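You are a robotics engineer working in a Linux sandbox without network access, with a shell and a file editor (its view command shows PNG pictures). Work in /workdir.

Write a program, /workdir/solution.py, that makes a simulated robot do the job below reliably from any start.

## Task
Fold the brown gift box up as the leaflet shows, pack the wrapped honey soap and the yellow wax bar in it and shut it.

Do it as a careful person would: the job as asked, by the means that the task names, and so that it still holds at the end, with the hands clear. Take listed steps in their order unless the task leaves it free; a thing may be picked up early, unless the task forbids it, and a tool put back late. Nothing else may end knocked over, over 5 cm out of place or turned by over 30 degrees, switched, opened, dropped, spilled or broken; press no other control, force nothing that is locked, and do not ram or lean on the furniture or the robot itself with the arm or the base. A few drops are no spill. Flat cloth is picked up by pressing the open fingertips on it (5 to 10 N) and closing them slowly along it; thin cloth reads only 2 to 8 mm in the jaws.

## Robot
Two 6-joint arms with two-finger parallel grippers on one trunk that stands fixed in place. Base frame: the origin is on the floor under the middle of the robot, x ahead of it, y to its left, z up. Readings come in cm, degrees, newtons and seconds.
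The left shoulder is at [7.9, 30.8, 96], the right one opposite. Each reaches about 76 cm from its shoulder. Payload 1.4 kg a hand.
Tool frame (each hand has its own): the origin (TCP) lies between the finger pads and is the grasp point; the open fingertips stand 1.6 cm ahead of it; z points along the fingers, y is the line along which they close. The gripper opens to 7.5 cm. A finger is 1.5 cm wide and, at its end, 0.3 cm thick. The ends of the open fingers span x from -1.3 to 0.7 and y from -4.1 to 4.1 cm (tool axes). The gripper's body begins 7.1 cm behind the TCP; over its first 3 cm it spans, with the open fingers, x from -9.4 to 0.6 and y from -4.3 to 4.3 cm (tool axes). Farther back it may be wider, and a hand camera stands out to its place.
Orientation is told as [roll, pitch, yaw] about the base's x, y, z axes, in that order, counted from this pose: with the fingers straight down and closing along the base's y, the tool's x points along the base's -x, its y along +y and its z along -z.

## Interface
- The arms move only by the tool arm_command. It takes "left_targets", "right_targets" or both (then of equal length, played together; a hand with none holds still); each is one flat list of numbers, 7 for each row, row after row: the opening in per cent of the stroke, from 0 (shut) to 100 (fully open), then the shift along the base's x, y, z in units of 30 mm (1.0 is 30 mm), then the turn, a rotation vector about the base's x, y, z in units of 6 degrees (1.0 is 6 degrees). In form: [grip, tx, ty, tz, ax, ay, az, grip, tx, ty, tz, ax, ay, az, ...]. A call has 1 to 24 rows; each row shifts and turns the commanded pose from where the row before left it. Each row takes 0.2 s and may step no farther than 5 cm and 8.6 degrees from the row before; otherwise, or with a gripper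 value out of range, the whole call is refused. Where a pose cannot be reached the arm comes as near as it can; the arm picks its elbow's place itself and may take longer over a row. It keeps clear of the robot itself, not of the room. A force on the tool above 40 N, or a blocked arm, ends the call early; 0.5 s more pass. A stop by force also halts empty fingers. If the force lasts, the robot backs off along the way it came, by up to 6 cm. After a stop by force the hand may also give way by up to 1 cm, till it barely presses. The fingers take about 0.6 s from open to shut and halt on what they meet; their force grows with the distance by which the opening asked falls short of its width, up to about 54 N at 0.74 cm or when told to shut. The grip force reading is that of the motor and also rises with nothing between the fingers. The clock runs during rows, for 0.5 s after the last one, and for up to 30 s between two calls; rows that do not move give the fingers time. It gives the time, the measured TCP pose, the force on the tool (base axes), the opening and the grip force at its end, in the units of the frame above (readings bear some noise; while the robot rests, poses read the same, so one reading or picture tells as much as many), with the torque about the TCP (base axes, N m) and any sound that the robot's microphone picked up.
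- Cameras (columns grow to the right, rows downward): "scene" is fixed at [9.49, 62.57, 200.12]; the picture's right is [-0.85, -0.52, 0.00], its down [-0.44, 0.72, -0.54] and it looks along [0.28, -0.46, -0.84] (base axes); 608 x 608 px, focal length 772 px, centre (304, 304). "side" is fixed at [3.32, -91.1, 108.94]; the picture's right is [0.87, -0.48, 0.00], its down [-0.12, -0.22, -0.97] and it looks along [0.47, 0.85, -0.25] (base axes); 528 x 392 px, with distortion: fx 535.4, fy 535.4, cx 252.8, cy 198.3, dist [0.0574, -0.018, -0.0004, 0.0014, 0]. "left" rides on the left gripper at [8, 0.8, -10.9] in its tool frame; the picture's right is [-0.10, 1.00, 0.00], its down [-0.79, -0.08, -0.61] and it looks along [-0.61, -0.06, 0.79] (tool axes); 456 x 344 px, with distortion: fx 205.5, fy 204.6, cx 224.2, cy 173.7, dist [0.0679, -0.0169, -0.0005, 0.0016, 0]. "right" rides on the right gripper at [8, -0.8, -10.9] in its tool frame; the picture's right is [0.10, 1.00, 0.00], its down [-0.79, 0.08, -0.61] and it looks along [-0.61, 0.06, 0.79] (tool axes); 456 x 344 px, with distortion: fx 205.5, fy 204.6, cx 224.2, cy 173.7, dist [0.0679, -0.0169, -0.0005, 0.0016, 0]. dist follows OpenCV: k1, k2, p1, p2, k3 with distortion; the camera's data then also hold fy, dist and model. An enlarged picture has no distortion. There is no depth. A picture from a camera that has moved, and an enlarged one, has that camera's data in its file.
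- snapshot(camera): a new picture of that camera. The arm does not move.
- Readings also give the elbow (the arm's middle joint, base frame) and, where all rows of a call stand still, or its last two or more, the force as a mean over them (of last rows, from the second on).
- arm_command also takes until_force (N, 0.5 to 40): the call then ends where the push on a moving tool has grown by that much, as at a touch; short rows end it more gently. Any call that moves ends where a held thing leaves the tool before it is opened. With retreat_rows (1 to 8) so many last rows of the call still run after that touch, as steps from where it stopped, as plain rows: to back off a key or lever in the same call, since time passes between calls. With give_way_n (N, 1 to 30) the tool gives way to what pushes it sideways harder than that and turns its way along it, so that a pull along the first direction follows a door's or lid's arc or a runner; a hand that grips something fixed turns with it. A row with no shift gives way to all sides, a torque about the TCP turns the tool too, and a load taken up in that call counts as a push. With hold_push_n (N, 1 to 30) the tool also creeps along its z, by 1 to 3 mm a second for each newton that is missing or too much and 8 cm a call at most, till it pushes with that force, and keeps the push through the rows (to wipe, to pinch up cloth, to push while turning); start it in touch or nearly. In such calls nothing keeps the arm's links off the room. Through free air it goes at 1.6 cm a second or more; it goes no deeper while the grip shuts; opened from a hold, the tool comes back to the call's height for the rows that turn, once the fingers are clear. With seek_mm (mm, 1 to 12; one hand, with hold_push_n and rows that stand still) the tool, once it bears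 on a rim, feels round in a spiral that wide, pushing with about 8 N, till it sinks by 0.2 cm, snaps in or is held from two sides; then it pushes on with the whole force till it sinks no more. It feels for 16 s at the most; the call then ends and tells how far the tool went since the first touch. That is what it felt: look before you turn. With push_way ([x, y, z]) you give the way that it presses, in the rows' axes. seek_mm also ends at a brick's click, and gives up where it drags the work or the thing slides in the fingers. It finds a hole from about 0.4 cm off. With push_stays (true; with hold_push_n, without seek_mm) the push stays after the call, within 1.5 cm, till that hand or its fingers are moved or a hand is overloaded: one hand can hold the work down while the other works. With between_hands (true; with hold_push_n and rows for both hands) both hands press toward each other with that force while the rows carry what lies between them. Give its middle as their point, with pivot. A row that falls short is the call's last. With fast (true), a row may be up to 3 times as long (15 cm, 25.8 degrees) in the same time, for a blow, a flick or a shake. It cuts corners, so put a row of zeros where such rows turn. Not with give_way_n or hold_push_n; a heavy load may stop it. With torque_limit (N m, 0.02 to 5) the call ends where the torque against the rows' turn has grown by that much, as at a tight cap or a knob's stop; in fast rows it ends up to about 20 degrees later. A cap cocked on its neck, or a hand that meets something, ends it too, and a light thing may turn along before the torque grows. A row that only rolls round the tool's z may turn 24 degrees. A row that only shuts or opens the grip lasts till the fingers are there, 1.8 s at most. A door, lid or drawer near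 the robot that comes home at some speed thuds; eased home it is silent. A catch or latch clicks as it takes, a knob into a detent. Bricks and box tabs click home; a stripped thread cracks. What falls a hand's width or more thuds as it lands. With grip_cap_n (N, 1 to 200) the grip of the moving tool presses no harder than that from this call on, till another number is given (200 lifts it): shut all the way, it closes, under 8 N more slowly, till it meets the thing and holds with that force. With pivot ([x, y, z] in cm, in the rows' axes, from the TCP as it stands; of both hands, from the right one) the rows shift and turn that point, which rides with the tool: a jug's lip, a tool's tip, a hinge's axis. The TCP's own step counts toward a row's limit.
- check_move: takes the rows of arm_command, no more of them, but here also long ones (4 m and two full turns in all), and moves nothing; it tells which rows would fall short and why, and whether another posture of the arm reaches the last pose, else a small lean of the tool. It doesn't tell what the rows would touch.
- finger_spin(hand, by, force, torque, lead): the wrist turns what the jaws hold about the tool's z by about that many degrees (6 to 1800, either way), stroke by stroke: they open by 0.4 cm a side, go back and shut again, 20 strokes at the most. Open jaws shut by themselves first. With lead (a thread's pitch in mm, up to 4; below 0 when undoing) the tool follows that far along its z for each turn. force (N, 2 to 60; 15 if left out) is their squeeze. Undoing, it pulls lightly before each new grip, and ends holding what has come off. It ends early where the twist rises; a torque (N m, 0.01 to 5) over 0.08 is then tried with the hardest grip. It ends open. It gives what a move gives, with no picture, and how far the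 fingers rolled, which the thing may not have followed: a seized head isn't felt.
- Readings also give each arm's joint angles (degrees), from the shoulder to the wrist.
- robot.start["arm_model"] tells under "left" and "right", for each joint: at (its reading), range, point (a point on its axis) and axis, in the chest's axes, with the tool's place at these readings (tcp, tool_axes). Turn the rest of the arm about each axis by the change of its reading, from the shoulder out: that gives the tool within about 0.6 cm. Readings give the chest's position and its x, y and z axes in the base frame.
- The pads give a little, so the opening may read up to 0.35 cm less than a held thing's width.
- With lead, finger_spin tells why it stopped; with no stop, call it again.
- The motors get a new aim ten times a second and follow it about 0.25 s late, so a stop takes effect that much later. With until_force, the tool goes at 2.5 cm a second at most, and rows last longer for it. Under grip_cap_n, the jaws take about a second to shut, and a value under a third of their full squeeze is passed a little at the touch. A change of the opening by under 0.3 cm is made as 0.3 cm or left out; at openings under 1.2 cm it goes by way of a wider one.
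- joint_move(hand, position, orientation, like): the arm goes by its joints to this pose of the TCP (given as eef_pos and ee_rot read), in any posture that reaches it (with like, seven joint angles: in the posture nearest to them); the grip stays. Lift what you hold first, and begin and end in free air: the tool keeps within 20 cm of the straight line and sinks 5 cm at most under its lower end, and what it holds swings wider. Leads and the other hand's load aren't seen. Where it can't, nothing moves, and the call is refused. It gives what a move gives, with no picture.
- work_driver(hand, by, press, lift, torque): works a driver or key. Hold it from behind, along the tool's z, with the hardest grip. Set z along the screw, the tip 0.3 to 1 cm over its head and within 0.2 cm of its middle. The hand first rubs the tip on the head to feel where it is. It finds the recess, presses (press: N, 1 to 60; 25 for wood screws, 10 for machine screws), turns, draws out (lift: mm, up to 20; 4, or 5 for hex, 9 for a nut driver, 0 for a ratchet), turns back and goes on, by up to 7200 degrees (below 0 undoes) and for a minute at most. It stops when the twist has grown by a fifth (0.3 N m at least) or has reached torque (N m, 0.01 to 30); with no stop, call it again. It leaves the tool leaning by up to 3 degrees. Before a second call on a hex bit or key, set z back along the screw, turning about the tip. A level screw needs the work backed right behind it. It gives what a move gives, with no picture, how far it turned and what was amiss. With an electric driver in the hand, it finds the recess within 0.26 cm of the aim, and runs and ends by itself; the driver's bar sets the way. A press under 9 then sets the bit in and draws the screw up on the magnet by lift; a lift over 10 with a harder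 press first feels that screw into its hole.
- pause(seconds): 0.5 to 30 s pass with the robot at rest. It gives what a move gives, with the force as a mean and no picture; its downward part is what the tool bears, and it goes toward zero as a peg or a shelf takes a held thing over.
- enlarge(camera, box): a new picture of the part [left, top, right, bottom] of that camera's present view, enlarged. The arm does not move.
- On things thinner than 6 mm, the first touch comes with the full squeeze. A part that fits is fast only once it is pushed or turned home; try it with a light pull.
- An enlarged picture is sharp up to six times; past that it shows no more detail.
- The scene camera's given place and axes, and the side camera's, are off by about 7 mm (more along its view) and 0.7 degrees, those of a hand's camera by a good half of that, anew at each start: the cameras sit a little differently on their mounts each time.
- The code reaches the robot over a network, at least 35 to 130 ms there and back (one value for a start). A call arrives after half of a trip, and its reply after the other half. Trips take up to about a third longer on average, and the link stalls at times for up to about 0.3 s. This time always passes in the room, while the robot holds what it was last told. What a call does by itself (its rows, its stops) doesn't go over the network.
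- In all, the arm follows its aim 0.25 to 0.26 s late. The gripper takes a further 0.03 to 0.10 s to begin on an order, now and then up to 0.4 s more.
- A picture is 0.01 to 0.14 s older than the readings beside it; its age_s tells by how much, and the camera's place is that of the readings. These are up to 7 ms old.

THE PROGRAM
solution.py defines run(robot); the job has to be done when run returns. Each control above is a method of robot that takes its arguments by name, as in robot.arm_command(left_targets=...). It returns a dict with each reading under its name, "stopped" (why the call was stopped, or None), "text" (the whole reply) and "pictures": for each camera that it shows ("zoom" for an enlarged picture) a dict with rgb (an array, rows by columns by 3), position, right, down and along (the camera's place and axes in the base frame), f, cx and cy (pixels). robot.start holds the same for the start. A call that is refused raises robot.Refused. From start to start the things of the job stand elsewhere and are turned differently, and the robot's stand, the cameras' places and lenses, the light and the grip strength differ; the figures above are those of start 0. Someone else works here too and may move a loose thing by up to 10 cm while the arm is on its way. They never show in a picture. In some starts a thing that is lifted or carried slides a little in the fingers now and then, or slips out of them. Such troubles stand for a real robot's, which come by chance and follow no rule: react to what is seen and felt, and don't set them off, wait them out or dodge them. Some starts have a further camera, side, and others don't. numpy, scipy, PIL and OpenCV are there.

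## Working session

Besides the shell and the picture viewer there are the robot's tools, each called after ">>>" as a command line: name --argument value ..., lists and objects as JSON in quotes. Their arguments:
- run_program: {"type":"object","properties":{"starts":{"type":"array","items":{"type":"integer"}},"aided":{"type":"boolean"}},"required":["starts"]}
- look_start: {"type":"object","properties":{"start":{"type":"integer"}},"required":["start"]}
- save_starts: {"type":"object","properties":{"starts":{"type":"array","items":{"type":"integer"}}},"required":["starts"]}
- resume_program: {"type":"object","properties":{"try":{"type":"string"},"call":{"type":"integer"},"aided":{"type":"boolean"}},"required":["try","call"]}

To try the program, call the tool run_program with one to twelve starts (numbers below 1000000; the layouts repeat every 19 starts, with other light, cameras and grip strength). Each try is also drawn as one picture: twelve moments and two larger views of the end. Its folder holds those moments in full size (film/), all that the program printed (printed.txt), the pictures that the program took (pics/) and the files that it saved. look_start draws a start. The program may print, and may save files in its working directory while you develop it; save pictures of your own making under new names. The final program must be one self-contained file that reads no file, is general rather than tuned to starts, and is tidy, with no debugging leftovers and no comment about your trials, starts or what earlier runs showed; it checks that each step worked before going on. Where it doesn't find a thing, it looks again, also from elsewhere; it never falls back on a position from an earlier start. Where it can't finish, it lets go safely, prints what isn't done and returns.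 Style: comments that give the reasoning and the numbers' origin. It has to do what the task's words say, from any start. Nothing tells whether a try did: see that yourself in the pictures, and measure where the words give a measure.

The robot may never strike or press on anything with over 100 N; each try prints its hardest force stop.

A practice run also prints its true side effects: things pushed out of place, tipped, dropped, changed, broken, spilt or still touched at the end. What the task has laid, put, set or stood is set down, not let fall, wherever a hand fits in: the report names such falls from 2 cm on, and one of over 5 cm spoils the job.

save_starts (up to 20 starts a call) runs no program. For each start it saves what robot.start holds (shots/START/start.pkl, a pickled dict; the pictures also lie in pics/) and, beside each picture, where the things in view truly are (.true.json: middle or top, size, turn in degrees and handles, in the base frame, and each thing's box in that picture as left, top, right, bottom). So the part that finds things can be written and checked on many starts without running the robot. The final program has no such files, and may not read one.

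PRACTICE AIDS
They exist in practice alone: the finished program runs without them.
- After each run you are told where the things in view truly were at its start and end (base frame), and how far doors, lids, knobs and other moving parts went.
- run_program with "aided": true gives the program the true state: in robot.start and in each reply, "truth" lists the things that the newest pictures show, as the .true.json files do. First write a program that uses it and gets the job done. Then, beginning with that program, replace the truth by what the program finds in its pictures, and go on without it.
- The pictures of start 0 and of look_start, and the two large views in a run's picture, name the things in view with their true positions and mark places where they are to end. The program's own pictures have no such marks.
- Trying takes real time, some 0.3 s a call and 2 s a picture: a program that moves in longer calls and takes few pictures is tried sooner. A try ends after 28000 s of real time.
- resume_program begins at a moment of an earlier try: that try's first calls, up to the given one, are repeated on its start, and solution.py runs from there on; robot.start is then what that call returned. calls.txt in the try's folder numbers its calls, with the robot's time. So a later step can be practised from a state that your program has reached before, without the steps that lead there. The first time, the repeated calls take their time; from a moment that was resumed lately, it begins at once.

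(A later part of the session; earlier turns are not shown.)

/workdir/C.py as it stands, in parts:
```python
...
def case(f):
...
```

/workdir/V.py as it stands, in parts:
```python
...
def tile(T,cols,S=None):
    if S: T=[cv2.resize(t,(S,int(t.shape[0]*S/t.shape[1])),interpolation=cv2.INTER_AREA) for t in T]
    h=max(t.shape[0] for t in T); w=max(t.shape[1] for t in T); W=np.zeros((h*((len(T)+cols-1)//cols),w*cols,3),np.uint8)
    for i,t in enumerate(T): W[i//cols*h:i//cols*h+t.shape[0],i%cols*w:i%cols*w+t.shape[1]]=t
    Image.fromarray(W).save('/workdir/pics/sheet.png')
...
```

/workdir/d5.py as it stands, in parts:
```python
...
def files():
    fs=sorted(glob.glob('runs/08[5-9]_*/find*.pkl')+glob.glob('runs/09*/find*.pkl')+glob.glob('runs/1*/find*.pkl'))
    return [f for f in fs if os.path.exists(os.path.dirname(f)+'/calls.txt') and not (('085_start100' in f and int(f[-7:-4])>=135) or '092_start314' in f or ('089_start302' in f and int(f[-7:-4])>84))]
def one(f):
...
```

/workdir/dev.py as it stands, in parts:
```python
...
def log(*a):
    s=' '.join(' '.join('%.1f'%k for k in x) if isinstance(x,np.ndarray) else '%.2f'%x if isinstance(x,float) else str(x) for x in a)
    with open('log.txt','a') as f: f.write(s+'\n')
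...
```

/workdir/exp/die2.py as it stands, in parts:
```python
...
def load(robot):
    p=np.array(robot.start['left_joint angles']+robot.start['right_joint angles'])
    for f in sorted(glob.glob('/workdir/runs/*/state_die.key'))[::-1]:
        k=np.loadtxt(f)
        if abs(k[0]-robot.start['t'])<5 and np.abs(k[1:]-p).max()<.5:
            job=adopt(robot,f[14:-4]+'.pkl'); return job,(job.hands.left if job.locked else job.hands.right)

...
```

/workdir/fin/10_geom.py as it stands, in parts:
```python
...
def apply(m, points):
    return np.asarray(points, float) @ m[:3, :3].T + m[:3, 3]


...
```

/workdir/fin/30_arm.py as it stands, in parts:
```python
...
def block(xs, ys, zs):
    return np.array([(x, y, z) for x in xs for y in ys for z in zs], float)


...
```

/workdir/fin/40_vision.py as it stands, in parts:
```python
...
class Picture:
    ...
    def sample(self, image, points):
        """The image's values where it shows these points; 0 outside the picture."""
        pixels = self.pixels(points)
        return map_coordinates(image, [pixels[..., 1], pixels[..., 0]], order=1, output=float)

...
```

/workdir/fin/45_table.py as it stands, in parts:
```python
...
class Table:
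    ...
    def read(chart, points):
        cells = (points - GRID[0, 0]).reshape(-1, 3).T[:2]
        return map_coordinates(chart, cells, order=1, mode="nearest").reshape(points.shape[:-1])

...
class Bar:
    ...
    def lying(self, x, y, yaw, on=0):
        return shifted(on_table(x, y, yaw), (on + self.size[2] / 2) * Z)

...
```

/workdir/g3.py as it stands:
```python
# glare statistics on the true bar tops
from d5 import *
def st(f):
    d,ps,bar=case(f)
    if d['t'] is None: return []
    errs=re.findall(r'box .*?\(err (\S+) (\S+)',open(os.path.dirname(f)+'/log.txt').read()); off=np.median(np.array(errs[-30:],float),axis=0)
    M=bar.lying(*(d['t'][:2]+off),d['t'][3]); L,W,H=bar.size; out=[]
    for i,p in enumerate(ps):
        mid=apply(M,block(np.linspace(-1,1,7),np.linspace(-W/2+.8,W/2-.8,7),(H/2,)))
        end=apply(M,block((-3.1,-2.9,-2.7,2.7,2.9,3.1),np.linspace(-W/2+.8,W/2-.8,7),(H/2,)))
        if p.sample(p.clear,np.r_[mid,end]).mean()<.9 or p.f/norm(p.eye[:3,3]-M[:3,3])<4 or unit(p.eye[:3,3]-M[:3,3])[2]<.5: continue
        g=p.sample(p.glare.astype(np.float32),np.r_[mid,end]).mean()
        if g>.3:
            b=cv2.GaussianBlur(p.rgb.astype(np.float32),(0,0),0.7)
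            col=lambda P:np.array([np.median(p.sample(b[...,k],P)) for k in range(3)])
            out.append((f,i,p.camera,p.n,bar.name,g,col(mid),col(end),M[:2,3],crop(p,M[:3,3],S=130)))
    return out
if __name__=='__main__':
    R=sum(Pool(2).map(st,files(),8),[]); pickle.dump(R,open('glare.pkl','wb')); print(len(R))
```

```bash
cd /workdir; python3 - <<'E'
s=open('d5.py').read()
s=s.replace("or '092_start314' in f or","or '092_start314' in f or any(k in f for k in ('/127_','/128_','/130_')) or ('131_start389' in f and int(f[-7:-4])>170) or ('131_start391' in f and int(f[-7:-4])>300) or")
open('d5.py','w').write(s)
E
ls -d runs/12[7-9]* runs/130*; time python3 g3.py; cat > g4.py <<'E'
from C import *
R=pickle.load(open('glare.pkl','rb')); seen=set(); T={'soap':[],'wax bar':[]}
for f,i,cam,n,name,g,mid,end,xy,img in R:
    key=(f.split('/')[1].split('start')[1],name,cam=='scene',tuple((xy/6).round()))
    if key in seen: continue
    seen.add(key)
    b=lambda c:np.log((c[1]+6)/(c[2]+6))
    print(f[5:-4],cam,name,'%.1f'%g,xy.round(),mid.round(),end.round(),'%.2f %.2f'%(b(mid),b(end)))
    T[name].append(img)
print({k:len(v) for k,v in T.items()})
tile(T['soap'][:80],10)
E
python3 g4.py | sort -k3,3 -s
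```

```text
runs/127_start1000
runs/128_start1000
runs/130_start1000
1237
{'soap': 277, 'wax bar': 206}
085_start100/find027 left soap 0.8 [56. 22.] [242. 242. 220.] [239. 215. 152.] 0.09 0.34
085_start100/find037 left soap 0.6 [40. 39.] [246. 247. 229.] [243. 221. 160.] 0.07 0.31
085_start103/find032 left soap 0.9 [24. 25.] [254. 253. 226.] [254. 244. 169.] 0.11 0.36
085_start103/find032 scene soap 0.8 [24. 25.] [254. 242. 227.] [255. 229. 165.] 0.06 0.32
085_start103/find038 left soap 0.8 [41. 39.] [254. 253. 237.] [254. 246. 171.] 0.07 0.35
085_start103/find107 right soap 0.3 [38.  4.] [247. 242. 211.] [235. 196. 131.] 0.13 0.39
085_start201/find033 left soap 0.8 [33. 24.] [239. 232. 223.] [242. 221. 169.] 0.04 0.26
085_start201/find039 left soap 0.6 [40. 39.] [232. 227. 213.] [229. 202. 149.] 0.06 0.30
085_start212/find026 scene soap 0.3 [59. 33.] [237. 234. 215.] [227. 203. 151.] 0.08 0.29
085_start212/find026 left soap 0.5 [59. 33.] [245. 233. 217.] [241. 210. 155.] 0.07 0.30
085_start212/find032 left soap 0.4 [40. 39.] [239. 227. 207.] [233. 202. 151.] 0.09 0.28
085_start212/find106 right soap 0.3 [39.  3.] [231. 232. 224.] [211. 185. 143.] 0.04 0.25
085_start213/find036 left soap 0.7 [40. 39.] [254. 253. 235.] [254. 223. 161.] 0.08 0.31
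085_start214/find026 scene soap 0.7 [56. 22.] [249. 248. 218.] [248. 214. 150.] 0.12 0.34
085_start214/find026 left soap 0.7 [56. 22.] [244. 237. 217.] [239. 207. 148.] 0.09 0.33
085_start214/find032 left soap 0.7 [40. 39.] [253. 253. 246.] [253. 234. 170.] 0.03 0.31
085_start216/find039 right soap 0.9 [46. 24.] [253. 250. 235.] [255. 249. 188.] 0.06 0.27
085_start216/find045 left soap 0.8 [39. 39.] [253. 253. 251.] [254. 246. 184.] 0.01 0.28
085_start216/find113 right soap 0.8 [40.  2.] [253. 250. 228.] [255. 215. 146.] 0.09 0.37
085_start216/find113 scene soap 0.3 [40.  2.] [247. 230. 199.] [217. 178. 123.] 0.14 0.36
085_start218/find028 left soap 0.8 [37. 22.] [251. 251. 226.] [254. 221. 161.] 0.10 0.31
085_start218/find034 left soap 0.8 [40. 39.] [254. 253. 249.] [255. 240. 173.] 0.02 0.32
089_start302/find030 scene soap 0.8 [45. 31.] [254. 253. 246.] [254. 243. 182.] 0.03 0.28
089_start302/find030 left soap 0.8 [45. 31.] [249. 237. 224.] [249. 225. 165.] 0.05 0.30
089_start302/find040 left soap 0.9 [42. 39.] [254. 253. 245.] [254. 249. 181.] 0.03 0.31
089_start302/find084 scene soap 0.7 [42. 39.] [246. 228. 198.] [254. 229. 166.] 0.14 0.31
089_start303/find029 scene soap 0.5 [26. 35.] [215. 220. 202.] [216. 205. 153.] 0.09 0.28
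089_start303/find029 left soap 0.8 [26. 35.] [253. 252. 237.] [254. 240. 187.] 0.06 0.24
089_start303/find035 left soap 0.8 [40. 39.] [253. 252. 235.] [254. 235. 177.] 0.07 0.28
089_start303/find116 right soap 0.3 [39.  3.] [223. 217. 199.] [198. 166. 120.] 0.08 0.32
089_start305/find089 left soap 0.5 [40. 39.] [237. 217. 198.] [244. 202. 149.] 0.09 0.30
089_start307/find026 scene soap 0.6 [59. 33.] [248. 246. 233.] [243. 214. 166.] 0.05 0.25
089_start307/find026 left soap 0.7 [59. 33.] [233. 230. 221.] [228. 208. 160.] 0.04 0.25
089_start308/find036 left soap 0.4 [40. 39.] [245. 236. 205.] [240. 205. 141.] 0.14 0.36
089_start309/find026 left soap 0.5 [56. 22.] [251. 242. 216.] [241. 203. 145.] 0.11 0.33
089_start310/find026 scene soap 0.8 [52. 29.] [252. 247. 225.] [248. 220. 163.] 0.09 0.29
089_start310/find026 left soap 0.4 [52. 29.] [237. 228. 205.] [227. 196. 143.] 0.10 0.30
089_start310/find032 left soap 0.7 [40. 39.] [254. 250. 233.] [250. 215. 156.] 0.07 0.31
089_start310/find096 left soap 0.3 [47. 42.] [229. 218. 194.] [219. 186. 134.] 0.11 0.32
089_start310/find107 right soap 0.3 [39.  3.] [249. 247. 227.] [232. 196. 142.] 0.08 0.31
089_start311/find036 right soap 0.8 [46. 24.] [235. 230. 208.] [238. 214. 155.] 0.10 0.31
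089_start311/find042 left soap 0.6 [40. 39.] [248. 247. 222.] [242. 213. 148.] 0.11 0.35
089_start311/find140 right soap 0.8 [38.  3.] [252. 251. 233.] [247. 206. 141.] 0.07 0.37
092_start100/find101 right soap 0.3 [38.  3.] [242. 205. 168.] [232. 174. 111.] 0.19 0.43
092_start302/find135 right soap 0.8 [39.  3.] [252. 250. 232.] [252. 212. 147.] 0.07 0.35
092_start302/find217 left soap 0.5 [40. -7.] [238. 223. 193.] [204. 161. 106.] 0.14 0.40
092_start311/find106 scene soap 0.3 [38.  3.] [244. 226. 187.] [209. 170. 111.] 0.18 0.41
092_start312/find028 scene soap 0.8 [24. 25.] [253. 253. 249.] [254. 244. 196.] 0.02 0.21
092_start312/find032 left soap 0.5 [24. 25.] [215. 209. 198.] [197. 174. 137.] 0.05 0.23
092_start312/find034 left soap 0.7 [40. 39.] [243. 237. 225.] [241. 216. 168.] 0.05 0.24
092_start313/find028 scene soap 0.8 [37. 23.] [249. 248. 229.] [254. 221. 160.] 0.08 0.31
092_start313/find028 left soap 0.5 [37. 23.] [211. 205. 188.] [208. 182. 134.] 0.09 0.30
092_start313/find034 left soap 0.6 [40. 39.] [240. 238. 222.] [231. 206. 151.] 0.07 0.30
092_start315/find033 scene soap 0.5 [33. 24.] [238. 223. 187.] [236. 197. 135.] 0.17 0.37
092_start315/find033 left soap 0.8 [33. 24.] [253. 253. 227.] [254. 223. 156.] 0.11 0.35
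092_start315/find039 left soap 0.7 [40. 39.] [254. 254. 231.] [254. 231. 154.] 0.09 0.39
092_start315/find099 left soap 0.7 [47. 41.] [254. 251. 208.] [253. 226. 152.] 0.18 0.39
092_start315/find110 right soap 0.3 [39.  2.] [242. 243. 211.] [221. 189. 130.] 0.13 0.36
092_start316/find038 left soap 0.5 [52. 47.] [242. 222. 187.] [234. 198. 137.] 0.16 0.35
092_start316/find113 right soap 0.9 [39.  2.] [253. 252. 240.] [255. 228. 160.] 0.05 0.34
092_start317/find026 left soap 0.7 [61. 37.] [253. 253. 245.] [251. 227. 165.] 0.03 0.31
092_start318/find026 scene soap 0.8 [38. 34.] [246. 240. 220.] [248. 218. 157.] 0.08 0.31
092_start318/find030 left soap 0.7 [38. 34.] [254. 250. 226.] [253. 219. 157.] 0.10 0.32
092_start318/find032 left soap 0.6 [40. 39.] [249. 229. 204.] [239. 195. 138.] 0.11 0.34
092_start318/find100 right soap 0.3 [38.  3.] [244. 229. 205.] [220. 180. 127.] 0.11 0.34
095_start322/find027 left soap 0.6 [26. 35.] [241. 235. 220.] [245. 222. 172.] 0.06 0.25
095_start322/find033 left soap 0.7 [26. 27.] [250. 249. 233.] [251. 220. 164.] 0.06 0.28
095_start322/find038 left soap 0.6 [40. 38.] [244. 242. 231.] [253. 222. 162.] 0.05 0.31
095_start323/find030 left soap 0.6 [60. 22.] [240. 240. 224.] [237. 215. 157.] 0.07 0.30
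095_start323/find034 left soap 0.5 [41. 39.] [242. 239. 218.] [251. 233. 173.] 0.09 0.29
095_start323/find098 right soap 0.7 [39.  3.] [251. 239. 213.] [252. 201. 139.] 0.11 0.35
095_start325/find026 left soap 0.8 [39. 25.] [253. 253. 250.] [254. 243. 183.] 0.01 0.28
095_start325/find032 left soap 0.7 [40. 39.] [253. 253. 253.] [254. 252. 195.] 0.00 0.25
096_start314/find026 left soap 0.5 [35. 38.] [237. 231. 213.] [245. 217. 162.] 0.08 0.28
096_start314/find032 left soap 0.9 [28. 31.] [254. 254. 254.] [255. 254. 232.] 0.00 0.09
096_start314/find040 left soap 0.8 [40. 39.] [254. 254. 254.] [255. 246. 188.] 0.00 0.26
096_start314/find109 right soap 1.0 [39.  3.] [254. 254. 251.] [254. 244. 178.] 0.01 0.31
096_start314/find109 scene soap 0.4 [39.  3.] [238. 231. 208.] [162. 135.  94.] 0.11 0.35
096_start320/find026 scene soap 0.8 [23. 34.] [242. 239. 232.] [250. 232. 180.] 0.03 0.25
096_start320/find026 left soap 0.9 [23. 34.] [211. 219. 223.] [212. 217. 193.] -0.02 0.11
096_start320/find030 left soap 0.5 [27. 33.] [213. 217. 219.] [182. 182. 146.] -0.00 0.21
096_start320/find032 left soap 0.7 [29. 32.] [215. 223. 229.] [216. 217. 182.] -0.03 0.17
096_start320/find036 left soap 0.7 [40. 39.] [215. 223. 228.] [216. 215. 178.] -0.02 0.18
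096_start320/find114 right soap 0.8 [39.  3.] [251. 249. 236.] [254. 223. 157.] 0.06 0.34
096_start321/find030 scene soap 0.8 [46. 31.] [255. 254. 252.] [254. 241. 180.] 0.01 0.29
096_start321/find030 left soap 0.6 [46. 31.] [244. 246. 238.] [254. 234. 175.] 0.03 0.29
096_start321/find036 left soap 0.5 [41. 38.] [247. 235. 210.] [138. 160. 134.] 0.11 0.17
096_start321/find099 right soap 0.3 [39.  2.] [247. 236. 212.] [233. 190. 132.] 0.10 0.35
096_start322/find114 right soap 0.3 [39.  3.] [226. 214. 195.] [190. 160. 116.] 0.09 0.31
096_start324/find026 left soap 0.6 [48. 18.] [249. 236. 210.] [219. 196. 141.] 0.11 0.32
096_start324/find032 left soap 0.6 [40. 39.] [249. 241. 229.] [248. 224. 172.] 0.05 0.26
096_start324/find100 right soap 0.3 [39.  3.] [243. 236. 219.] [229. 194. 144.] 0.07 0.29
096_start326/find026 left soap 0.7 [59. 33.] [253. 253. 240.] [253. 239. 172.] 0.05 0.32
096_start326/find104 right soap 0.7 [39.  3.] [253. 250. 227.] [244. 203. 137.] 0.09 0.38
096_start326/find104 scene soap 0.3 [39.  3.] [223. 218. 189.] [185. 159. 110.] 0.14 0.35
096_start327/find036 left soap 0.6 [40. 39.] [247. 247. 225.] [240. 218. 156.] 0.09 0.33
100_start328/find026 scene soap 0.9 [56. 22.] [249. 245. 221.] [254. 219. 160.] 0.10 0.31
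100_start328/find032 left soap 0.6 [40. 39.] [242. 233. 227.] [231. 201. 157.] 0.02 0.24
100_start329/find026 scene soap 0.9 [52. 29.] [251. 250. 242.] [254. 251. 189.] 0.03 0.28
100_start329/find026 left soap 0.8 [52. 29.] [236. 229. 203.] [236. 206. 143.] 0.12 0.35
100_start329/find033 left soap 0.7 [40. 39.] [230. 225. 205.] [230. 204. 143.] 0.09 0.34
100_start329/find104 right soap 0.4 [39.  3.] [234. 228. 211.] [226. 187. 133.] 0.07 0.33
100_start330/find026 scene soap 0.8 [46. 25.] [225. 217. 194.] [221. 193. 138.] 0.11 0.32
100_start330/find026 right soap 0.8 [46. 25.] [250. 243. 224.] [254. 227. 167.] 0.08 0.30
100_start330/find100 right soap 0.3 [39.  2.] [250. 241. 219.] [228. 184. 130.] 0.09 0.33
100_start331/find028 left soap 0.7 [24. 25.] [248. 242. 217.] [246. 209. 151.] 0.11 0.31
100_start331/find034 left soap 0.7 [40. 39.] [253. 253. 235.] [254. 225. 164.] 0.07 0.31
100_start332/find028 scene soap 0.6 [37. 23.] [247. 235. 214.] [242. 206. 153.] 0.09 0.29
100_start332/find028 left soap 0.8 [37. 23.] [248. 247. 237.] [250. 220. 169.] 0.04 0.25
100_start332/find034 left soap 0.8 [40. 39.] [254. 254. 254.] [254. 254. 203.] 0.00 0.21
100_start333/find101 right soap 0.7 [39.  3.] [250. 247. 225.] [244. 199. 141.] 0.09 0.33
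100_start334/find026 left soap 0.7 [33. 24.] [221. 214. 197.] [232. 207. 152.] 0.08 0.30
100_start334/find036 left soap 0.6 [41. 39.] [251. 244. 219.] [225. 199. 146.] 0.10 0.30
100_start336/find026 left soap 0.7 [61. 36.] [254. 254. 253.] [250. 243. 190.] 0.00 0.24
100_start336/find098 right soap 0.8 [39.  3.] [252. 251. 248.] [254. 243. 177.] 0.01 0.30
100_start337/find026 scene soap 0.3 [39. 34.] [235. 224. 195.] [222. 189. 133.] 0.14 0.34
100_start337/find030 left soap 0.5 [39. 34.] [243. 233. 215.] [237. 205. 148.] 0.08 0.32
100_start337/find088 left soap 0.5 [40. 39.] [241. 220. 190.] [250. 208. 147.] 0.15 0.34
100_start337/find104 right soap 0.3 [39.  3.] [244. 240. 224.] [227. 192. 139.] 0.07 0.31
103_start339/find028 scene soap 0.8 [24. 34.] [225. 219. 203.] [226. 205. 154.] 0.07 0.28
103_start339/find028 left soap 0.9 [24. 34.] [247. 247. 248.] [249. 248. 216.] -0.00 0.13
103_start339/find038 left soap 0.8 [40. 39.] [247. 249. 253.] [248. 244. 200.] -0.02 0.19
103_start339/find106 right soap 0.3 [39.  4.] [217. 212. 197.] [207. 178. 126.] 0.07 0.33
103_start340/find030 left soap 0.8 [46. 31.] [243. 247. 243.] [244. 234. 178.] 0.02 0.27
103_start340/find040 left soap 0.7 [41. 38.] [219. 222. 209.] [220. 208. 158.] 0.06 0.27
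103_start340/find045 scene soap 0.6 [41. 38.] [243. 228. 201.] [253. 223. 162.] 0.12 0.31
103_start340/find108 right soap 0.8 [39.  3.] [251. 245. 224.] [255. 218. 149.] 0.09 0.37
103_start341/find026 scene soap 0.8 [26. 36.] [254. 254. 254.] [253. 248. 199.] 0.00 0.21
103_start341/find026 left soap 0.7 [26. 36.] [230. 224. 209.] [231. 213. 168.] 0.07 0.23
103_start341/find032 left soap 0.6 [41. 39.] [248. 241. 223.] [242. 215. 162.] 0.07 0.27
103_start341/find100 right soap 0.4 [39.  3.] [248. 247. 237.] [237. 209. 152.] 0.04 0.31
103_start342/find026 left soap 0.8 [70. 17.] [250. 244. 224.] [248. 218. 164.] 0.08 0.28
103_start342/find030 left soap 0.7 [61. 22.] [253. 246. 225.] [245. 212. 156.] 0.09 0.30
103_start342/find087 left soap 0.6 [41. 39.] [243. 229. 207.] [252. 221. 163.] 0.10 0.29
103_start343/find026 left soap 0.6 [49. 18.] [247. 213. 173.] [241. 187. 120.] 0.20 0.42
103_start343/find032 left soap 0.7 [40. 39.] [253. 246. 225.] [254. 224. 159.] 0.09 0.33
103_start346/find026 left soap 0.4 [25. 24.] [249. 246. 222.] [239. 209. 152.] 0.10 0.31
103_start346/find036 left soap 0.7 [40. 39.] [252. 252. 240.] [250. 225. 166.] 0.05 0.29
103_start347/find026 left soap 0.8 [56. 22.] [214. 213. 209.] [216. 207. 165.] 0.02 0.22
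103_start347/find032 left soap 0.7 [40. 39.] [219. 219. 216.] [218. 210. 170.] 0.01 0.20
103_start347/find105 right soap 0.7 [39.  4.] [250. 236. 226.] [253. 215. 162.] 0.04 0.28
114_start341/find104 right soap 0.5 [39.  3.] [251. 250. 241.] [241. 212. 154.] 0.04 0.31
114_start344/find026 scene soap 0.8 [39. 25.] [238. 238. 222.] [238. 219. 167.] 0.07 0.26
114_start344/find026 left soap 0.8 [39. 25.] [253. 252. 243.] [255. 244. 180.] 0.04 0.30
114_start344/find032 left soap 0.8 [40. 39.] [254. 254. 254.] [255. 254. 197.] 0.00 0.25
114_start348/find026 scene soap 0.8 [52. 29.] [234. 225. 212.] [239. 215. 157.] 0.06 0.30
114_start348/find026 left soap 0.6 [52. 29.] [227. 219. 195.] [222. 193. 135.] 0.11 0.34
114_start348/find032 left soap 0.5 [40. 39.] [218. 210. 193.] [210. 182. 125.] 0.08 0.36
114_start348/find107 right soap 0.3 [39.  3.] [243. 239. 216.] [232. 195. 135.] 0.10 0.36
114_start348/find107 scene soap 0.4 [39.  3.] [234. 224. 200.] [151. 121.  82.] 0.11 0.38
114_start349/find026 right soap 1.0 [46. 24.] [254. 253. 244.] [254. 254. 201.] 0.04 0.23
114_start349/find032 left soap 0.6 [40. 39.] [218. 221. 218.] [219. 205. 161.] 0.01 0.23
114_start349/find100 right soap 0.7 [40.  2.] [248. 244. 231.] [245. 207. 149.] 0.05 0.31
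114_start350/find027 left soap 0.4 [24. 25.] [232. 225. 199.] [223. 195. 141.] 0.12 0.31
114_start350/find033 left soap 0.5 [40. 39.] [248. 243. 221.] [238. 210. 151.] 0.09 0.32
114_start352/find026 left soap 0.8 [35. 38.] [252. 248. 228.] [254. 225. 163.] 0.08 0.31
114_start352/find100 right soap 0.3 [39.  3.] [243. 236. 217.] [220. 185. 135.] 0.08 0.31
114_start355/find026 left soap 0.6 [61. 37.] [254. 252. 215.] [247. 213. 145.] 0.15 0.37
114_start355/find026 scene soap 0.3 [61. 37.] [248. 229. 197.] [239. 198. 137.] 0.14 0.35
114_start355/find096 right soap 0.3 [38.  3.] [231. 224. 201.] [201. 172. 123.] 0.11 0.32
119_start344/find099 right soap 0.4 [39.  2.] [243. 235. 208.] [238. 197. 134.] 0.12 0.37
119_start356/find026 scene soap 0.8 [39. 34.] [253. 246. 223.] [253. 215. 155.] 0.09 0.32
119_start356/find034 left soap 0.7 [44. 35.] [255. 248. 225.] [253. 212. 152.] 0.10 0.33
119_start357/find088 left soap 0.4 [45. 46.] [236. 217. 189.] [241. 205. 147.] 0.13 0.32
119_start358/find030 left soap 0.9 [23. 35.] [255. 254. 250.] [255. 254. 198.] 0.02 0.24
119_start358/find051 left soap 0.9 [40. 39.] [254. 254. 253.] [255. 255. 202.] 0.00 0.23
119_start359/find030 scene soap 0.8 [46. 31.] [247. 243. 219.] [244. 214. 154.] 0.10 0.32
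< truncated lines 173-331 >
...[251. 200.  75.] [252. 203.  77.] 0.93 0.92
092_start317/find028 left wax bar 1.0 [ 34. -28.] [254. 219.  89.] [254. 223.  91.] 0.86 0.85
092_start317/find032 right wax bar 0.5 [ 40. -38.] [248. 186.  61.] [219. 158.  56.] 1.06 0.98
092_start318/find028 left wax bar 0.7 [ 34. -22.] [247. 181.  67.] [249. 183.  68.] 0.94 0.94
092_start318/find036 right wax bar 0.8 [ 40. -38.] [253. 202.  80.] [251. 210.  97.] 0.89 0.74
095_start322/find029 scene wax bar 0.9 [ 27. -26.] [254. 247. 155.] [254. 248. 157.] 0.46 0.45
095_start322/find029 right wax bar 1.0 [ 27. -26.] [255. 255. 244.] [255. 255. 247.] 0.04 0.03
095_start323/find028 right wax bar 0.7 [ 56. -43.] [247. 172.  47.] [252. 176.  49.] 1.20 1.20
095_start325/find028 scene wax bar 0.7 [ 48. -35.] [221. 168.  58.] [223. 171.  60.] 1.00 0.98
095_start325/find028 right wax bar 0.8 [ 48. -35.] [251. 190.  63.] [254. 197.  68.] 1.05 1.00
096_start314/find028 scene wax bar 0.8 [ 39. -30.] [238. 191.  77.] [241. 196.  82.] 0.86 0.83
096_start314/find028 left wax bar 1.0 [ 39. -30.] [253. 217. 101.] [254. 223. 106.] 0.74 0.72
096_start314/find044 right wax bar 0.9 [ 41. -38.] [253. 248.  99.] [253. 213.  90.] 0.89 0.82
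096_start320/find028 left wax bar 0.9 [ 34. -30.] [223. 198.  90.] [225. 203.  93.] 0.75 0.75
096_start320/find040 right wax bar 0.7 [ 41. -39.] [253. 213.  71.] [250. 182.  52.] 1.04 1.17
096_start321/find095 right wax bar 0.5 [ 38. -38.] [240. 168.  46.] [242. 170.  47.] 1.21 1.20
096_start322/find030 scene wax bar 0.9 [ 27. -25.] [254. 247. 154.] [254. 246. 150.] 0.45 0.48
096_start322/find030 right wax bar 1.0 [ 27. -25.] [255. 255. 244.] [255. 255. 245.] 0.04 0.04
096_start322/find043 right wax bar 0.9 [ 41. -38.] [254. 250. 168.] [255. 254. 159.] 0.39 0.45
096_start324/find028 scene wax bar 0.5 [ 48. -35.] [243. 198.  63.] [241. 194.  61.] 1.08 1.09
096_start326/find028 scene wax bar 0.5 [ 60. -39.] [221. 169.  49.] [223. 173.  51.] 1.16 1.14
096_start326/find030 right wax bar 0.8 [ 50. -35.] [254. 198.  67.] [252. 195.  63.] 1.03 1.07
096_start326/find034 right wax bar 0.7 [ 40. -39.] [254. 197.  61.] [239. 170.  46.] 1.11 1.22
096_start326/find100 right wax bar 0.6 [ 34. -32.] [251. 184.  51.] [254. 200.  62.] 1.21 1.11
100_start328/find028 scene wax bar 1.0 [ 44. -31.] [254. 211.  86.] [254. 214.  86.] 0.86 0.87
100_start328/find034 right wax bar 0.6 [ 44. -31.] [241. 183.  68.] [229. 173.  64.] 0.94 0.93
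100_start329/find029 scene wax bar 0.9 [ 60. -11.] [254. 205.  74.] [254. 206.  75.] 0.97 0.96
100_start329/find029 left wax bar 0.7 [ 60. -11.] [232. 172.  55.] [232. 174.  56.] 1.07 1.07
100_start329/find035 right wax bar 0.9 [ 54. -18.] [251. 197.  78.] [251. 197.  79.] 0.89 0.87
100_start329/find039 right wax bar 0.7 [ 40. -38.] [254. 205.  77.] [250. 192.  61.] 0.93 1.08
100_start330/find034 right wax bar 0.6 [ 43. -31.] [248. 179.  57.] [242. 171.  57.] 1.07 1.03
100_start330/find036 right wax bar 0.6 [ 41. -38.] [247. 177.  55.] [218. 152.  57.] 1.10 0.92
100_start331/find030 scene wax bar 0.8 [ 35. -36.] [247. 193.  69.] [249. 197.  73.] 0.98 0.94
100_start332/find030 left wax bar 0.9 [ 29. -21.] [251. 213.  96.] [252. 218. 101.] 0.76 0.74
100_start333/find028 right wax bar 0.6 [ 39. -30.] [246. 183.  66.] [245. 186.  68.] 0.97 0.95
100_start333/find034 right wax bar 0.5 [ 36. -36.] [237. 170.  59.] [247. 182.  66.] 1.00 0.96
100_start333/find038 right wax bar 0.8 [ 40. -38.] [254. 208.  76.] [248. 191.  77.] 0.96 0.87
100_start334/find032 left wax bar 1.0 [ 34. -20.] [250. 205.  98.] [252. 211. 103.] 0.70 0.69
100_start334/find040 right wax bar 0.7 [ 40. -39.] [234. 177.  66.] [230. 171.  58.] 0.93 1.01
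100_start335/find038 scene wax bar 0.8 [ 45. -21.] [235. 205. 122.] [235. 203. 119.] 0.50 0.52
100_start335/find038 left wax bar 0.8 [ 45. -21.] [251. 191.  72.] [252. 189.  70.] 0.92 0.95
100_start335/find042 right wax bar 0.4 [ 40. -39.] [231. 173.  51.] [213. 156.  45.] 1.14 1.16
100_start336/find028 left wax bar 1.0 [ 34. -29.] [254. 249. 122.] [254. 252. 125.] 0.69 0.68
100_start336/find032 right wax bar 0.7 [ 40. -39.] [254. 219.  91.] [247. 186.  62.] 0.84 1.05
100_start337/find028 left wax bar 0.7 [ 34. -22.] [250. 189.  73.] [250. 190.  75.] 0.90 0.88
100_start337/find036 right wax bar 0.7 [ 40. -38.] [253. 200.  72.] [249. 195.  71.] 0.97 0.96
103_start338/find028 left wax bar 0.8 [ 31. -22.] [233. 178.  76.] [234. 177.  75.] 0.81 0.82
103_start338/find032 right wax bar 0.5 [ 40. -39.] [224. 169.  55.] [208. 152.  40.] 1.05 1.23
103_start339/find034 scene wax bar 0.6 [ 34. -30.] [219. 169.  59.] [213. 167.  62.] 0.99 0.93
103_start339/find034 left wax bar 0.8 [ 34. -30.] [242. 206.  90.] [243. 213. 100.] 0.79 0.73
103_start339/find042 right wax bar 0.6 [ 40. -38.] [239. 189.  70.] [220. 163.  48.] 0.94 1.14
103_start340/find104 right wax bar 0.7 [ 37. -38.] [254. 190.  63.] [254. 196.  67.] 1.04 1.02
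103_start341/find028 right wax bar 0.8 [ 27. -25.] [250. 200.  76.] [254. 214.  83.] 0.92 0.90
103_start341/find036 right wax bar 0.9 [ 40. -39.] [254. 226.  81.] [254. 221.  76.] 0.98 1.02
103_start343/find028 right wax bar 0.7 [ 48. -35.] [226. 166.  53.] [227. 168.  53.] 1.08 1.09
103_start347/find034 right wax bar 0.7 [ 43. -32.] [252. 208.  86.] [242. 175.  68.] 0.85 0.90
103_start347/find036 right wax bar 0.6 [ 41. -39.] [250. 183.  58.] [214. 150.  46.] 1.08 1.10
114_start341/find039 right wax bar 0.4 [ 35. -29.] [233. 180.  61.] [226. 179.  68.] 1.01 0.92
114_start344/find028 scene wax bar 0.6 [ 48. -35.] [231. 183.  74.] [238. 197.  85.] 0.86 0.81
114_start344/find028 right wax bar 0.9 [ 48. -35.] [254. 198.  70.] [254. 200.  70.] 0.99 1.00
114_start348/find028 scene wax bar 0.7 [ 60. -11.] [235. 180.  64.] [235. 179.  63.] 0.98 0.98
114_start348/find028 right wax bar 0.8 [ 60. -11.] [249. 196.  69.] [250. 197.  70.] 0.99 0.98
114_start349/find028 scene wax bar 0.8 [ 43. -32.] [250. 202.  75.] [250. 200.  75.] 0.94 0.94
114_start349/find028 right wax bar 0.4 [ 43. -32.] [233. 175.  57.] [229. 178.  79.] 1.05 0.77
114_start349/find036 right wax bar 0.8 [ 40. -39.] [254. 215.  80.] [249. 184.  58.] 0.94 1.08
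114_start350/find029 scene wax bar 0.7 [ 34. -36.] [245. 174.  42.] [249. 179.  42.] 1.33 1.35
114_start350/find029 right wax bar 0.4 [ 34. -36.] [210. 158.  57.] [209. 160.  59.] 0.96 0.95
114_start352/find028 scene wax bar 0.8 [ 40. -30.] [252. 194.  67.] [253. 198.  68.] 1.01 1.01
114_start352/find028 left wax bar 0.9 [ 40. -30.] [252. 206.  90.] [254. 209.  94.] 0.79 0.77
114_start352/find032 right wax bar 0.6 [ 40. -38.] [224. 176.  63.] [210. 156.  44.] 0.98 1.17
114_start352/find096 right wax bar 0.4 [ 49. -42.] [221. 169.  53.] [215. 161.  51.] 1.08 1.07
114_start354/find028 left wax bar 0.6 [ 46. -20.] [210. 157.  57.] [208. 156.  54.] 0.95 0.99
114_start355/find028 left wax bar 0.9 [ 34. -28.] [254. 205.  79.] [255. 211.  82.] 0.91 0.90
114_start355/find032 right wax bar 0.5 [ 40. -39.] [239. 183.  58.] [211. 156.  48.] 1.08 1.10
119_start344/find095 right wax bar 0.3 [ 41. -39.] [210. 151.  43.] [227. 164.  44.] 1.17 1.21
119_start356/find040 right wax bar 0.9 [ 40. -39.] [249. 231. 140.] [248. 228. 135.] 0.49 0.50
119_start357/find028 left wax bar 0.9 [ 31. -22.] [254. 188.  66.] [254. 188.  66.] 0.99 0.99
119_start357/find037 right wax bar 0.5 [ 40. -38.] [236. 177.  58.] [225. 165.  53.] 1.04 1.07
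119_start358/find047 left wax bar 0.5 [ 34. -30.] [243. 185.  69.] [244. 188.  74.] 0.93 0.89
119_start358/find055 right wax bar 0.4 [ 40. -38.] [239. 167.  53.] [237. 164.  45.] 1.07 1.21
119_start359/find100 right wax bar 0.4 [ 37. -38.] [223. 158.  41.] [239. 171.  46.] 1.24 1.24
119_start360/find028 right wax bar 0.9 [ 27. -26.] [249. 205.  90.] [250. 206.  91.] 0.79 0.79
119_start360/find036 right wax bar 0.7 [ 40. -39.] [254. 207.  83.] [250. 197.  70.] 0.87 0.99
119_start362/find028 scene wax bar 0.6 [ 48. -35.] [246. 188.  70.] [246. 188.  70.] 0.94 0.94
119_start362/find034 right wax bar 0.7 [ 48. -35.] [243. 208.  84.] [236. 195.  71.] 0.86 0.96
119_start362/find036 right wax bar 0.7 [ 40. -39.] [250. 212.  83.] [243. 198.  75.] 0.90 0.92
119_start363/find028 scene wax bar 0.9 [ 48. -34.] [252. 194.  61.] [253. 198.  64.] 1.10 1.07
119_start363/find028 right wax bar 0.8 [ 48. -34.] [253. 196.  68.] [254. 200.  68.] 1.01 1.03
119_start364/find028 scene wax bar 0.3 [ 59. -39.] [212. 161.  52.] [215. 163.  54.] 1.06 1.05
119_start364/find065 right wax bar 0.6 [ 50. -35.] [219. 163.  54.] [216. 162.  54.] 1.04 1.02
119_start364/find069 right wax bar 0.5 [ 40. -39.] [229. 169.  52.] [214. 156.  48.] 1.10 1.09
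123_start365/find036 right wax bar 0.4 [ 34. -33.] [237. 175.  57.] [233. 186.  67.] 1.06 0.97
123_start366/find028 scene wax bar 0.9 [ 44. -32.] [247. 198.  85.] [247. 199.  85.] 0.81 0.81
123_start366/find028 right wax bar 0.4 [ 44. -32.] [232. 172.  52.] [246. 186.  59.] 1.11 1.08
123_start366/find040 right wax bar 0.6 [ 40. -38.] [249. 189.  64.] [235. 171.  55.] 1.02 1.06
123_start368/find028 scene wax bar 0.7 [ 42. -32.] [248. 208.  91.] [248. 212.  98.] 0.79 0.75
123_start368/find028 right wax bar 0.4 [ 42. -32.] [233. 174.  64.] [221. 175.  84.] 0.94 0.69
123_start368/find036 right wax bar 0.5 [ 41. -39.] [249. 186.  65.] [224. 160.  51.] 1.00 1.07
123_start370/find028 left wax bar 0.9 [ 29. -21.] [252. 216.  92.] [252. 221.  93.] 0.82 0.83
123_start370/find036 right wax bar 0.4 [ 40. -38.] [240. 176.  56.] [230. 160.  49.] 1.08 1.11
123_start371/find028 right wax bar 0.7 [ 39. -30.] [250. 190.  62.] [249. 191.  65.] 1.05 1.02
123_start371/find032 right wax bar 0.6 [ 40. -39.] [247. 183.  56.] [241. 179.  56.] 1.11 1.10
124_start351/find030 scene wax bar 0.7 [ 29. -22.] [248. 200.  80.] [251. 202.  81.] 0.87 0.87
124_start351/find030 left wax bar 0.7 [ 29. -22.] [244. 190.  82.] [246. 196.  85.] 0.80 0.80
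124_start351/find038 right wax bar 0.4 [ 40. -39.] [218. 171.  56.] [211. 164.  46.] 1.06 1.18
124_start353/find028 left wax bar 0.7 [ 34. -20.] [247. 188.  66.] [248. 189.  67.] 0.99 0.98
124_start353/find036 right wax bar 0.5 [ 40. -39.] [244. 170.  47.] [233. 163.  47.] 1.21 1.16
124_start367/find028 scene wax bar 0.8 [ 60. -10.] [253. 217.  95.] [254. 217.  94.] 0.79 0.80
124_start367/find028 right wax bar 0.8 [ 60. -10.] [246. 195.  69.] [249. 200.  73.] 0.99 0.96
124_start367/find034 right wax bar 0.9 [ 54. -18.] [232. 182.  64.] [233. 184.  65.] 0.99 0.99
124_start367/find038 right wax bar 0.6 [ 40. -39.] [243. 193.  73.] [219. 168.  59.] 0.93 0.98
124_start369/find030 scene wax bar 0.9 [ 34. -36.] [250. 203.  80.] [252. 203.  81.] 0.89 0.88
124_start369/find030 right wax bar 0.5 [ 34. -36.] [232. 177.  79.] [221. 167.  80.] 0.77 0.70
124_start372/find028 left wax bar 0.8 [ 34. -20.] [242. 193.  78.] [243. 197.  81.] 0.86 0.85
124_start373/find028 scene wax bar 0.9 [ 45. -20.] [241. 210. 111.] [242. 208. 107.] 0.61 0.64
124_start373/find028 left wax bar 0.9 [ 45. -20.] [241. 206.  94.] [240. 205.  92.] 0.75 0.76
124_start373/find032 right wax bar 0.9 [ 40. -39.] [255. 252. 189.] [254. 224. 131.] 0.28 0.52
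124_start373/find098 scene wax bar 0.9 [ 40. -39.] [242. 243. 186.] [241. 230. 161.] 0.26 0.34
124_start374/find028 left wax bar 0.9 [ 34. -28.] [254. 185.  60.] [255. 187.  62.] 1.06 1.05
124_start375/find031 left wax bar 1.0 [ 34. -22.] [254. 214.  72.] [255. 214.  71.] 1.03 1.04
124_start375/find044 right wax bar 0.5 [ 40. -39.] [250. 185.  59.] [226. 160.  44.] 1.08 1.20
124_start376/find028 left wax bar 0.8 [ 31. -22.] [241. 194.  90.] [242. 197.  91.] 0.74 0.74
124_start376/find032 right wax bar 0.5 [ 40. -39.] [218. 172.  57.] [199. 151.  40.] 1.04 1.22
124_start377/find028 left wax bar 0.9 [ 34. -30.] [236. 199. 102.] [237. 203. 101.] 0.64 0.66
124_start377/find036 right wax bar 0.3 [ 40. -39.] [232. 174.  57.] [225. 168.  51.] 1.05 1.12
125_start373/find032 right wax bar 0.6 [ 53. -18.] [232. 181.  70.] [204. 148.  52.] 0.90 0.98
125_start378/find096 right wax bar 0.6 [ 37. -38.] [250. 177.  48.] [254. 186.  51.] 1.22 1.21
125_start379/find028 right wax bar 0.6 [ 27. -26.] [235. 174.  61.] [242. 184.  69.] 0.99 0.93
125_start379/find036 right wax bar 0.9 [ 40. -39.] [254. 207.  78.] [254. 201.  70.] 0.93 1.01
125_start381/find028 scene wax bar 0.8 [ 48. -35.] [253. 195.  63.] [254. 200.  65.] 1.08 1.07
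125_start381/find028 right wax bar 0.9 [ 48. -35.] [254. 197.  69.] [255. 199.  68.] 1.00 1.01
125_start382/find028 right wax bar 0.6 [ 48. -35.] [221. 169.  56.] [223. 171.  55.] 1.04 1.06
125_start383/find030 right wax bar 0.4 [ 50. -35.] [241. 181.  57.] [238. 180.  56.] 1.09 1.10
125_start383/find034 right wax bar 0.5 [ 40. -38.] [229. 171.  50.] [206. 151.  44.] 1.15 1.14
125_start385/find034 right wax bar 0.7 [ 43. -32.] [253. 212.  80.] [248. 200.  71.] 0.93 0.98
125_start385/find036 right wax bar 0.6 [ 40. -38.] [248. 193.  62.] [228. 176.  57.] 1.08 1.06
131_start386/find028 scene wax bar 0.4 [ 60. -11.] [232. 171.  51.] [232. 171.  51.] 1.13 1.14
131_start386/find028 left wax bar 0.6 [ 60. -11.] [243. 186.  51.] [251. 187.  51.] 1.21 1.21
131_start387/find038 right wax bar 0.6 [ 43. -31.] [232. 183.  64.] [227. 176.  58.] 1.00 1.04
131_start387/find044 right wax bar 0.5 [ 40. -38.] [232. 182.  58.] [203. 153.  51.] 1.07 1.03
131_start389/find028 scene wax bar 0.8 [ 28. -23.] [253. 253. 198.] [252. 251. 198.] 0.24 0.23
131_start389/find028 left wax bar 0.9 [ 28. -23.] [254. 255. 224.] [253. 253. 215.] 0.13 0.16
131_start389/find048 right wax bar 0.8 [ 39. -40.] [255. 254. 237.] [252. 249. 195.] 0.07 0.24
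131_start389/find054 scene wax bar 0.8 [ 39. -40.] [254. 253. 206.] [250. 251. 198.] 0.20 0.23
131_start390/find028 right wax bar 0.5 [ 39. -30.] [228. 171.  63.] [229. 177.  65.] 0.94 0.94
131_start390/find036 right wax bar 0.5 [ 40. -39.] [228. 174.  59.] [208. 153.  44.] 1.01 1.16
131_start391/find029 left wax bar 0.7 [ 34. -19.] [232. 181.  77.] [234. 185.  80.] 0.81 0.79
131_start391/find045 right wax bar 0.9 [ 39. -38.] [244. 244. 206.] [244. 245. 204.] 0.17 0.18
131_start392/find028 scene wax bar 0.9 [ 45. -21.] [253. 193.  74.] [253. 194.  76.] 0.91 0.89
131_start392/find028 left wax bar 0.8 [ 45. -21.] [230. 189.  77.] [230. 188.  75.] 0.86 0.88
131_start392/find036 right wax bar 0.7 [ 40. -39.] [253. 196.  71.] [238. 178.  61.] 0.97 1.00
131_start393/find028 scene wax bar 0.9 [ 34. -28.] [254. 210.  81.] [254. 213.  83.] 0.91 0.90
131_start393/find028 left wax bar 1.0 [ 34. -28.] [254. 246. 110.] [254. 252. 115.] 0.78 0.76
131_start393/find036 right wax bar 0.6 [ 40. -38.] [247. 193.  76.] [228. 161.  67.] 0.88 0.83
131_start394/find028 left wax bar 0.8 [ 34. -22.] [253. 208.  72.] [254. 208.  72.] 1.01 1.01
131_start394/find109 right wax bar 0.3 [ 41. -38.] [218. 166.  49.] [228. 178.  56.] 1.13 1.09
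131_start395/find028 left wax bar 0.8 [ 32. -23.] [252. 212.  96.] [253. 213.  97.] 0.76 0.76
131_start395/find036 right wax bar 0.7 [ 40. -39.] [253. 203.  74.] [244. 185.  63.] 0.96 1.02
real	1m46.978s
user	3m23.491s
sys	0m5.339s
```

```bash
cd /workdir; cat > g4.py <<'E'
from C import *
R=pickle.load(open('glare.pkl','rb')); seen=set(); T=[]; F=set()
b=lambda c:np.log((c[1]+6)/(c[2]+6))
for f,i,cam,n,name,g,mid,end,xy,img in sorted(R,key=lambda r:r[4]):
    if b(end)<.24 and g>.6 and end[0]>200:
        F.add(f)
        key=(f.split('/')[1].split('start')[1],name,cam=='scene',tuple((xy/6).round()))
        if key in seen: continue
        seen.add(key); img=cv2.resize(img,(150,150)); cv2.putText(img,'%s/%s %.2f'%(key[0],f[-7:-4],b(end)),(2,12),0,.45,(255,0,0),1); T.append(img)
print(len(T),len(F)); pickle.dump(sorted(F),open('hard.pkl','wb'))
tile(T[:48],8)
E
python3 g4.py
```

```text
37 123
```

View /workdir/pics/sheet.png

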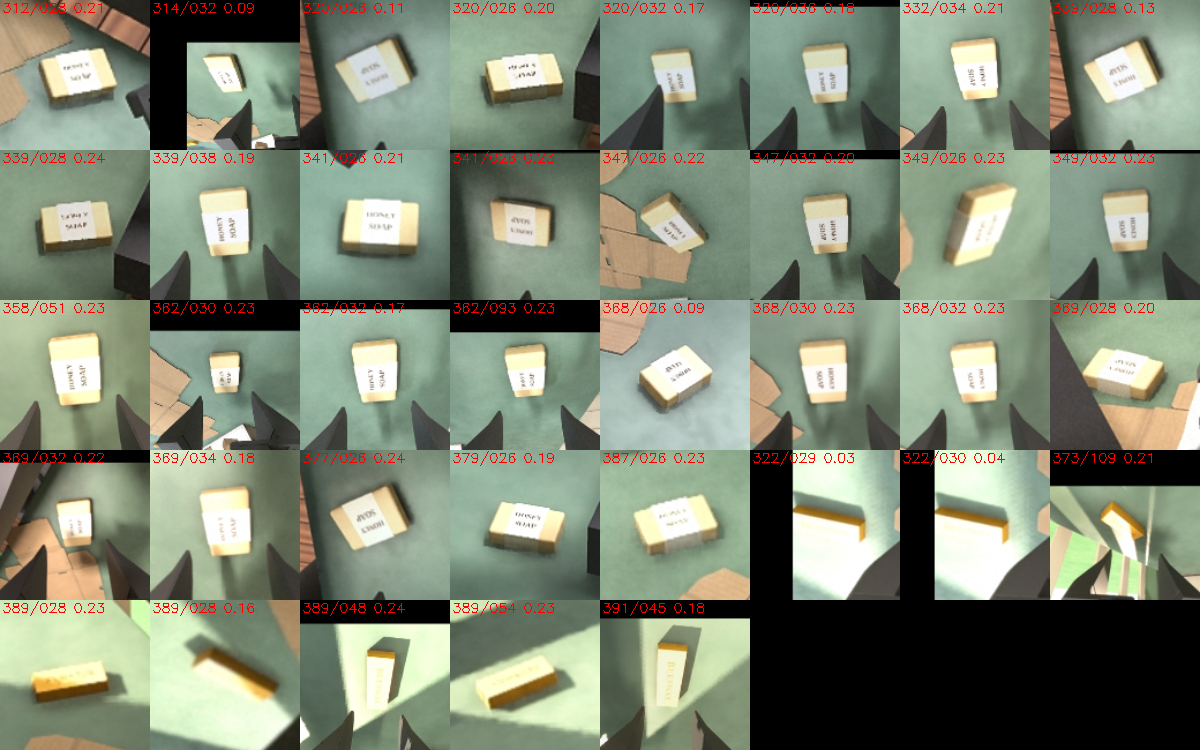

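```bash
cd /workdir; cat > g5.py <<'E'
from C import *
for f,i in (('131_start389/find042',0),('131_start389/find048',0),('131_start389/find054',0),('131_start389/find059',1),('131_start391/find045',0),('131_start391/find198',0),('096_start322/find030',None)):
    d,ps,bar=case('runs/'+f+'.pkl')
    p=ps[i] if i is not None else [p for p in ps if p.camera=='right' and p.sample(p.glare*p.clear,np.array(d['t'][:3])[None])[0]>.5][0]
    M=bar.lying(*d['t'][:2],d['t'][3]); b=cv2.GaussianBlur(p.rgb.astype(np.float32),(0,0),0.7)
    P=apply(M,block((1.5,),np.arange(4.5,-4.6,-.75),(.85,)))
    print(f,p.camera,' '.join('%d,%d,%d'%tuple(p.sample(b[...,k],P[j:j+1])[0] for k in range(3)) for j in range(len(P))))
E
python3 g5.py; grep -n "def ramp" -A4 fin/*; grep -n "cream\|glare" fin/*
```

```text
131_start389/find042 right 95,111,89 94,109,87 73,80,61 60,62,45 218,155,45 254,236,130 254,251,185 254,254,233 250,250,219 251,254,215 254,254,227 254,254,237 253,253,239
131_start389/find048 right 230,253,205 240,254,214 222,243,192 106,108,79 180,171,139 254,254,238 253,252,207 254,254,240 254,254,243 240,247,195 254,254,219 254,254,233 254,254,230
131_start389/find054 scene 101,108,81 102,98,69 120,84,27 133,89,19 199,176,116 254,254,213 253,252,199 253,253,199 253,254,210 224,234,186 201,217,173 131,143,115 100,111,92
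131_start389/find059 right 230,250,202 218,237,190 79,82,57 78,68,43 218,206,177 254,254,230 252,252,206 254,254,231 254,254,233 240,245,200 248,253,215 251,253,231 62,62,45
131_start391/find045 right 209,227,179 207,222,174 119,123,89 243,242,203 243,245,206 245,240,188 244,246,213 243,245,216 224,227,182 227,233,191 134,144,112 94,107,84 84,96,77
131_start391/find198 right 138,154,119 193,209,163 196,207,158 245,247,202 244,239,183 244,239,188 245,247,205 234,236,192 238,242,205 159,166,132 88,99,78 56,50,30 79,92,73
096_start322/find030 right 131,153,136 113,127,112 111,102,70 144,101,23 205,178,132 254,254,251 254,254,239 254,254,246 254,254,252 254,254,246 254,254,249 253,253,246 253,253,246
fin/10_geom.py:41:def ramp(values, at, width):
fin/10_geom.py-42-    """A soft threshold: -1 well under it, 1 well over it."""
fin/10_geom.py-43-    return np.clip((values - at) / width, -1, 1)
fin/10_geom.py-44-
fin/10_geom.py-45-
fin/40_vision.py:27:        self.glare = blurred[..., 0] > 0.95 * (red if 200 < red < 1.03 * green else 255)
fin/40_vision.py:28:        # In glare the wax and the soap's wrapper both fade to cream: log G/B is 0.26 or more
fin/40_vision.py:30:        self.cream = np.where(self.glare, ramp(logs[..., 1] - logs[..., 2], 0.23, 0.04), -1)
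fin/40_vision.py:51:        self.tint += (self.glare * np.maximum(0.3 - self.tint[..., 0], 0))[..., None]
fin/45_table.py:27:    return np.maximum(yellow(picture), np.minimum(picture.cream, 0.5))
fin/45_table.py:37:    return np.minimum.reduce([soap_like(picture), ramp(picture.light, 4.3, 0.2), -picture.cream,
fin/55_arrange.py:237:        hover_over(hands, arm, bar.pose @ grasp, gap)       # glare may have made it look from elsewhere
```

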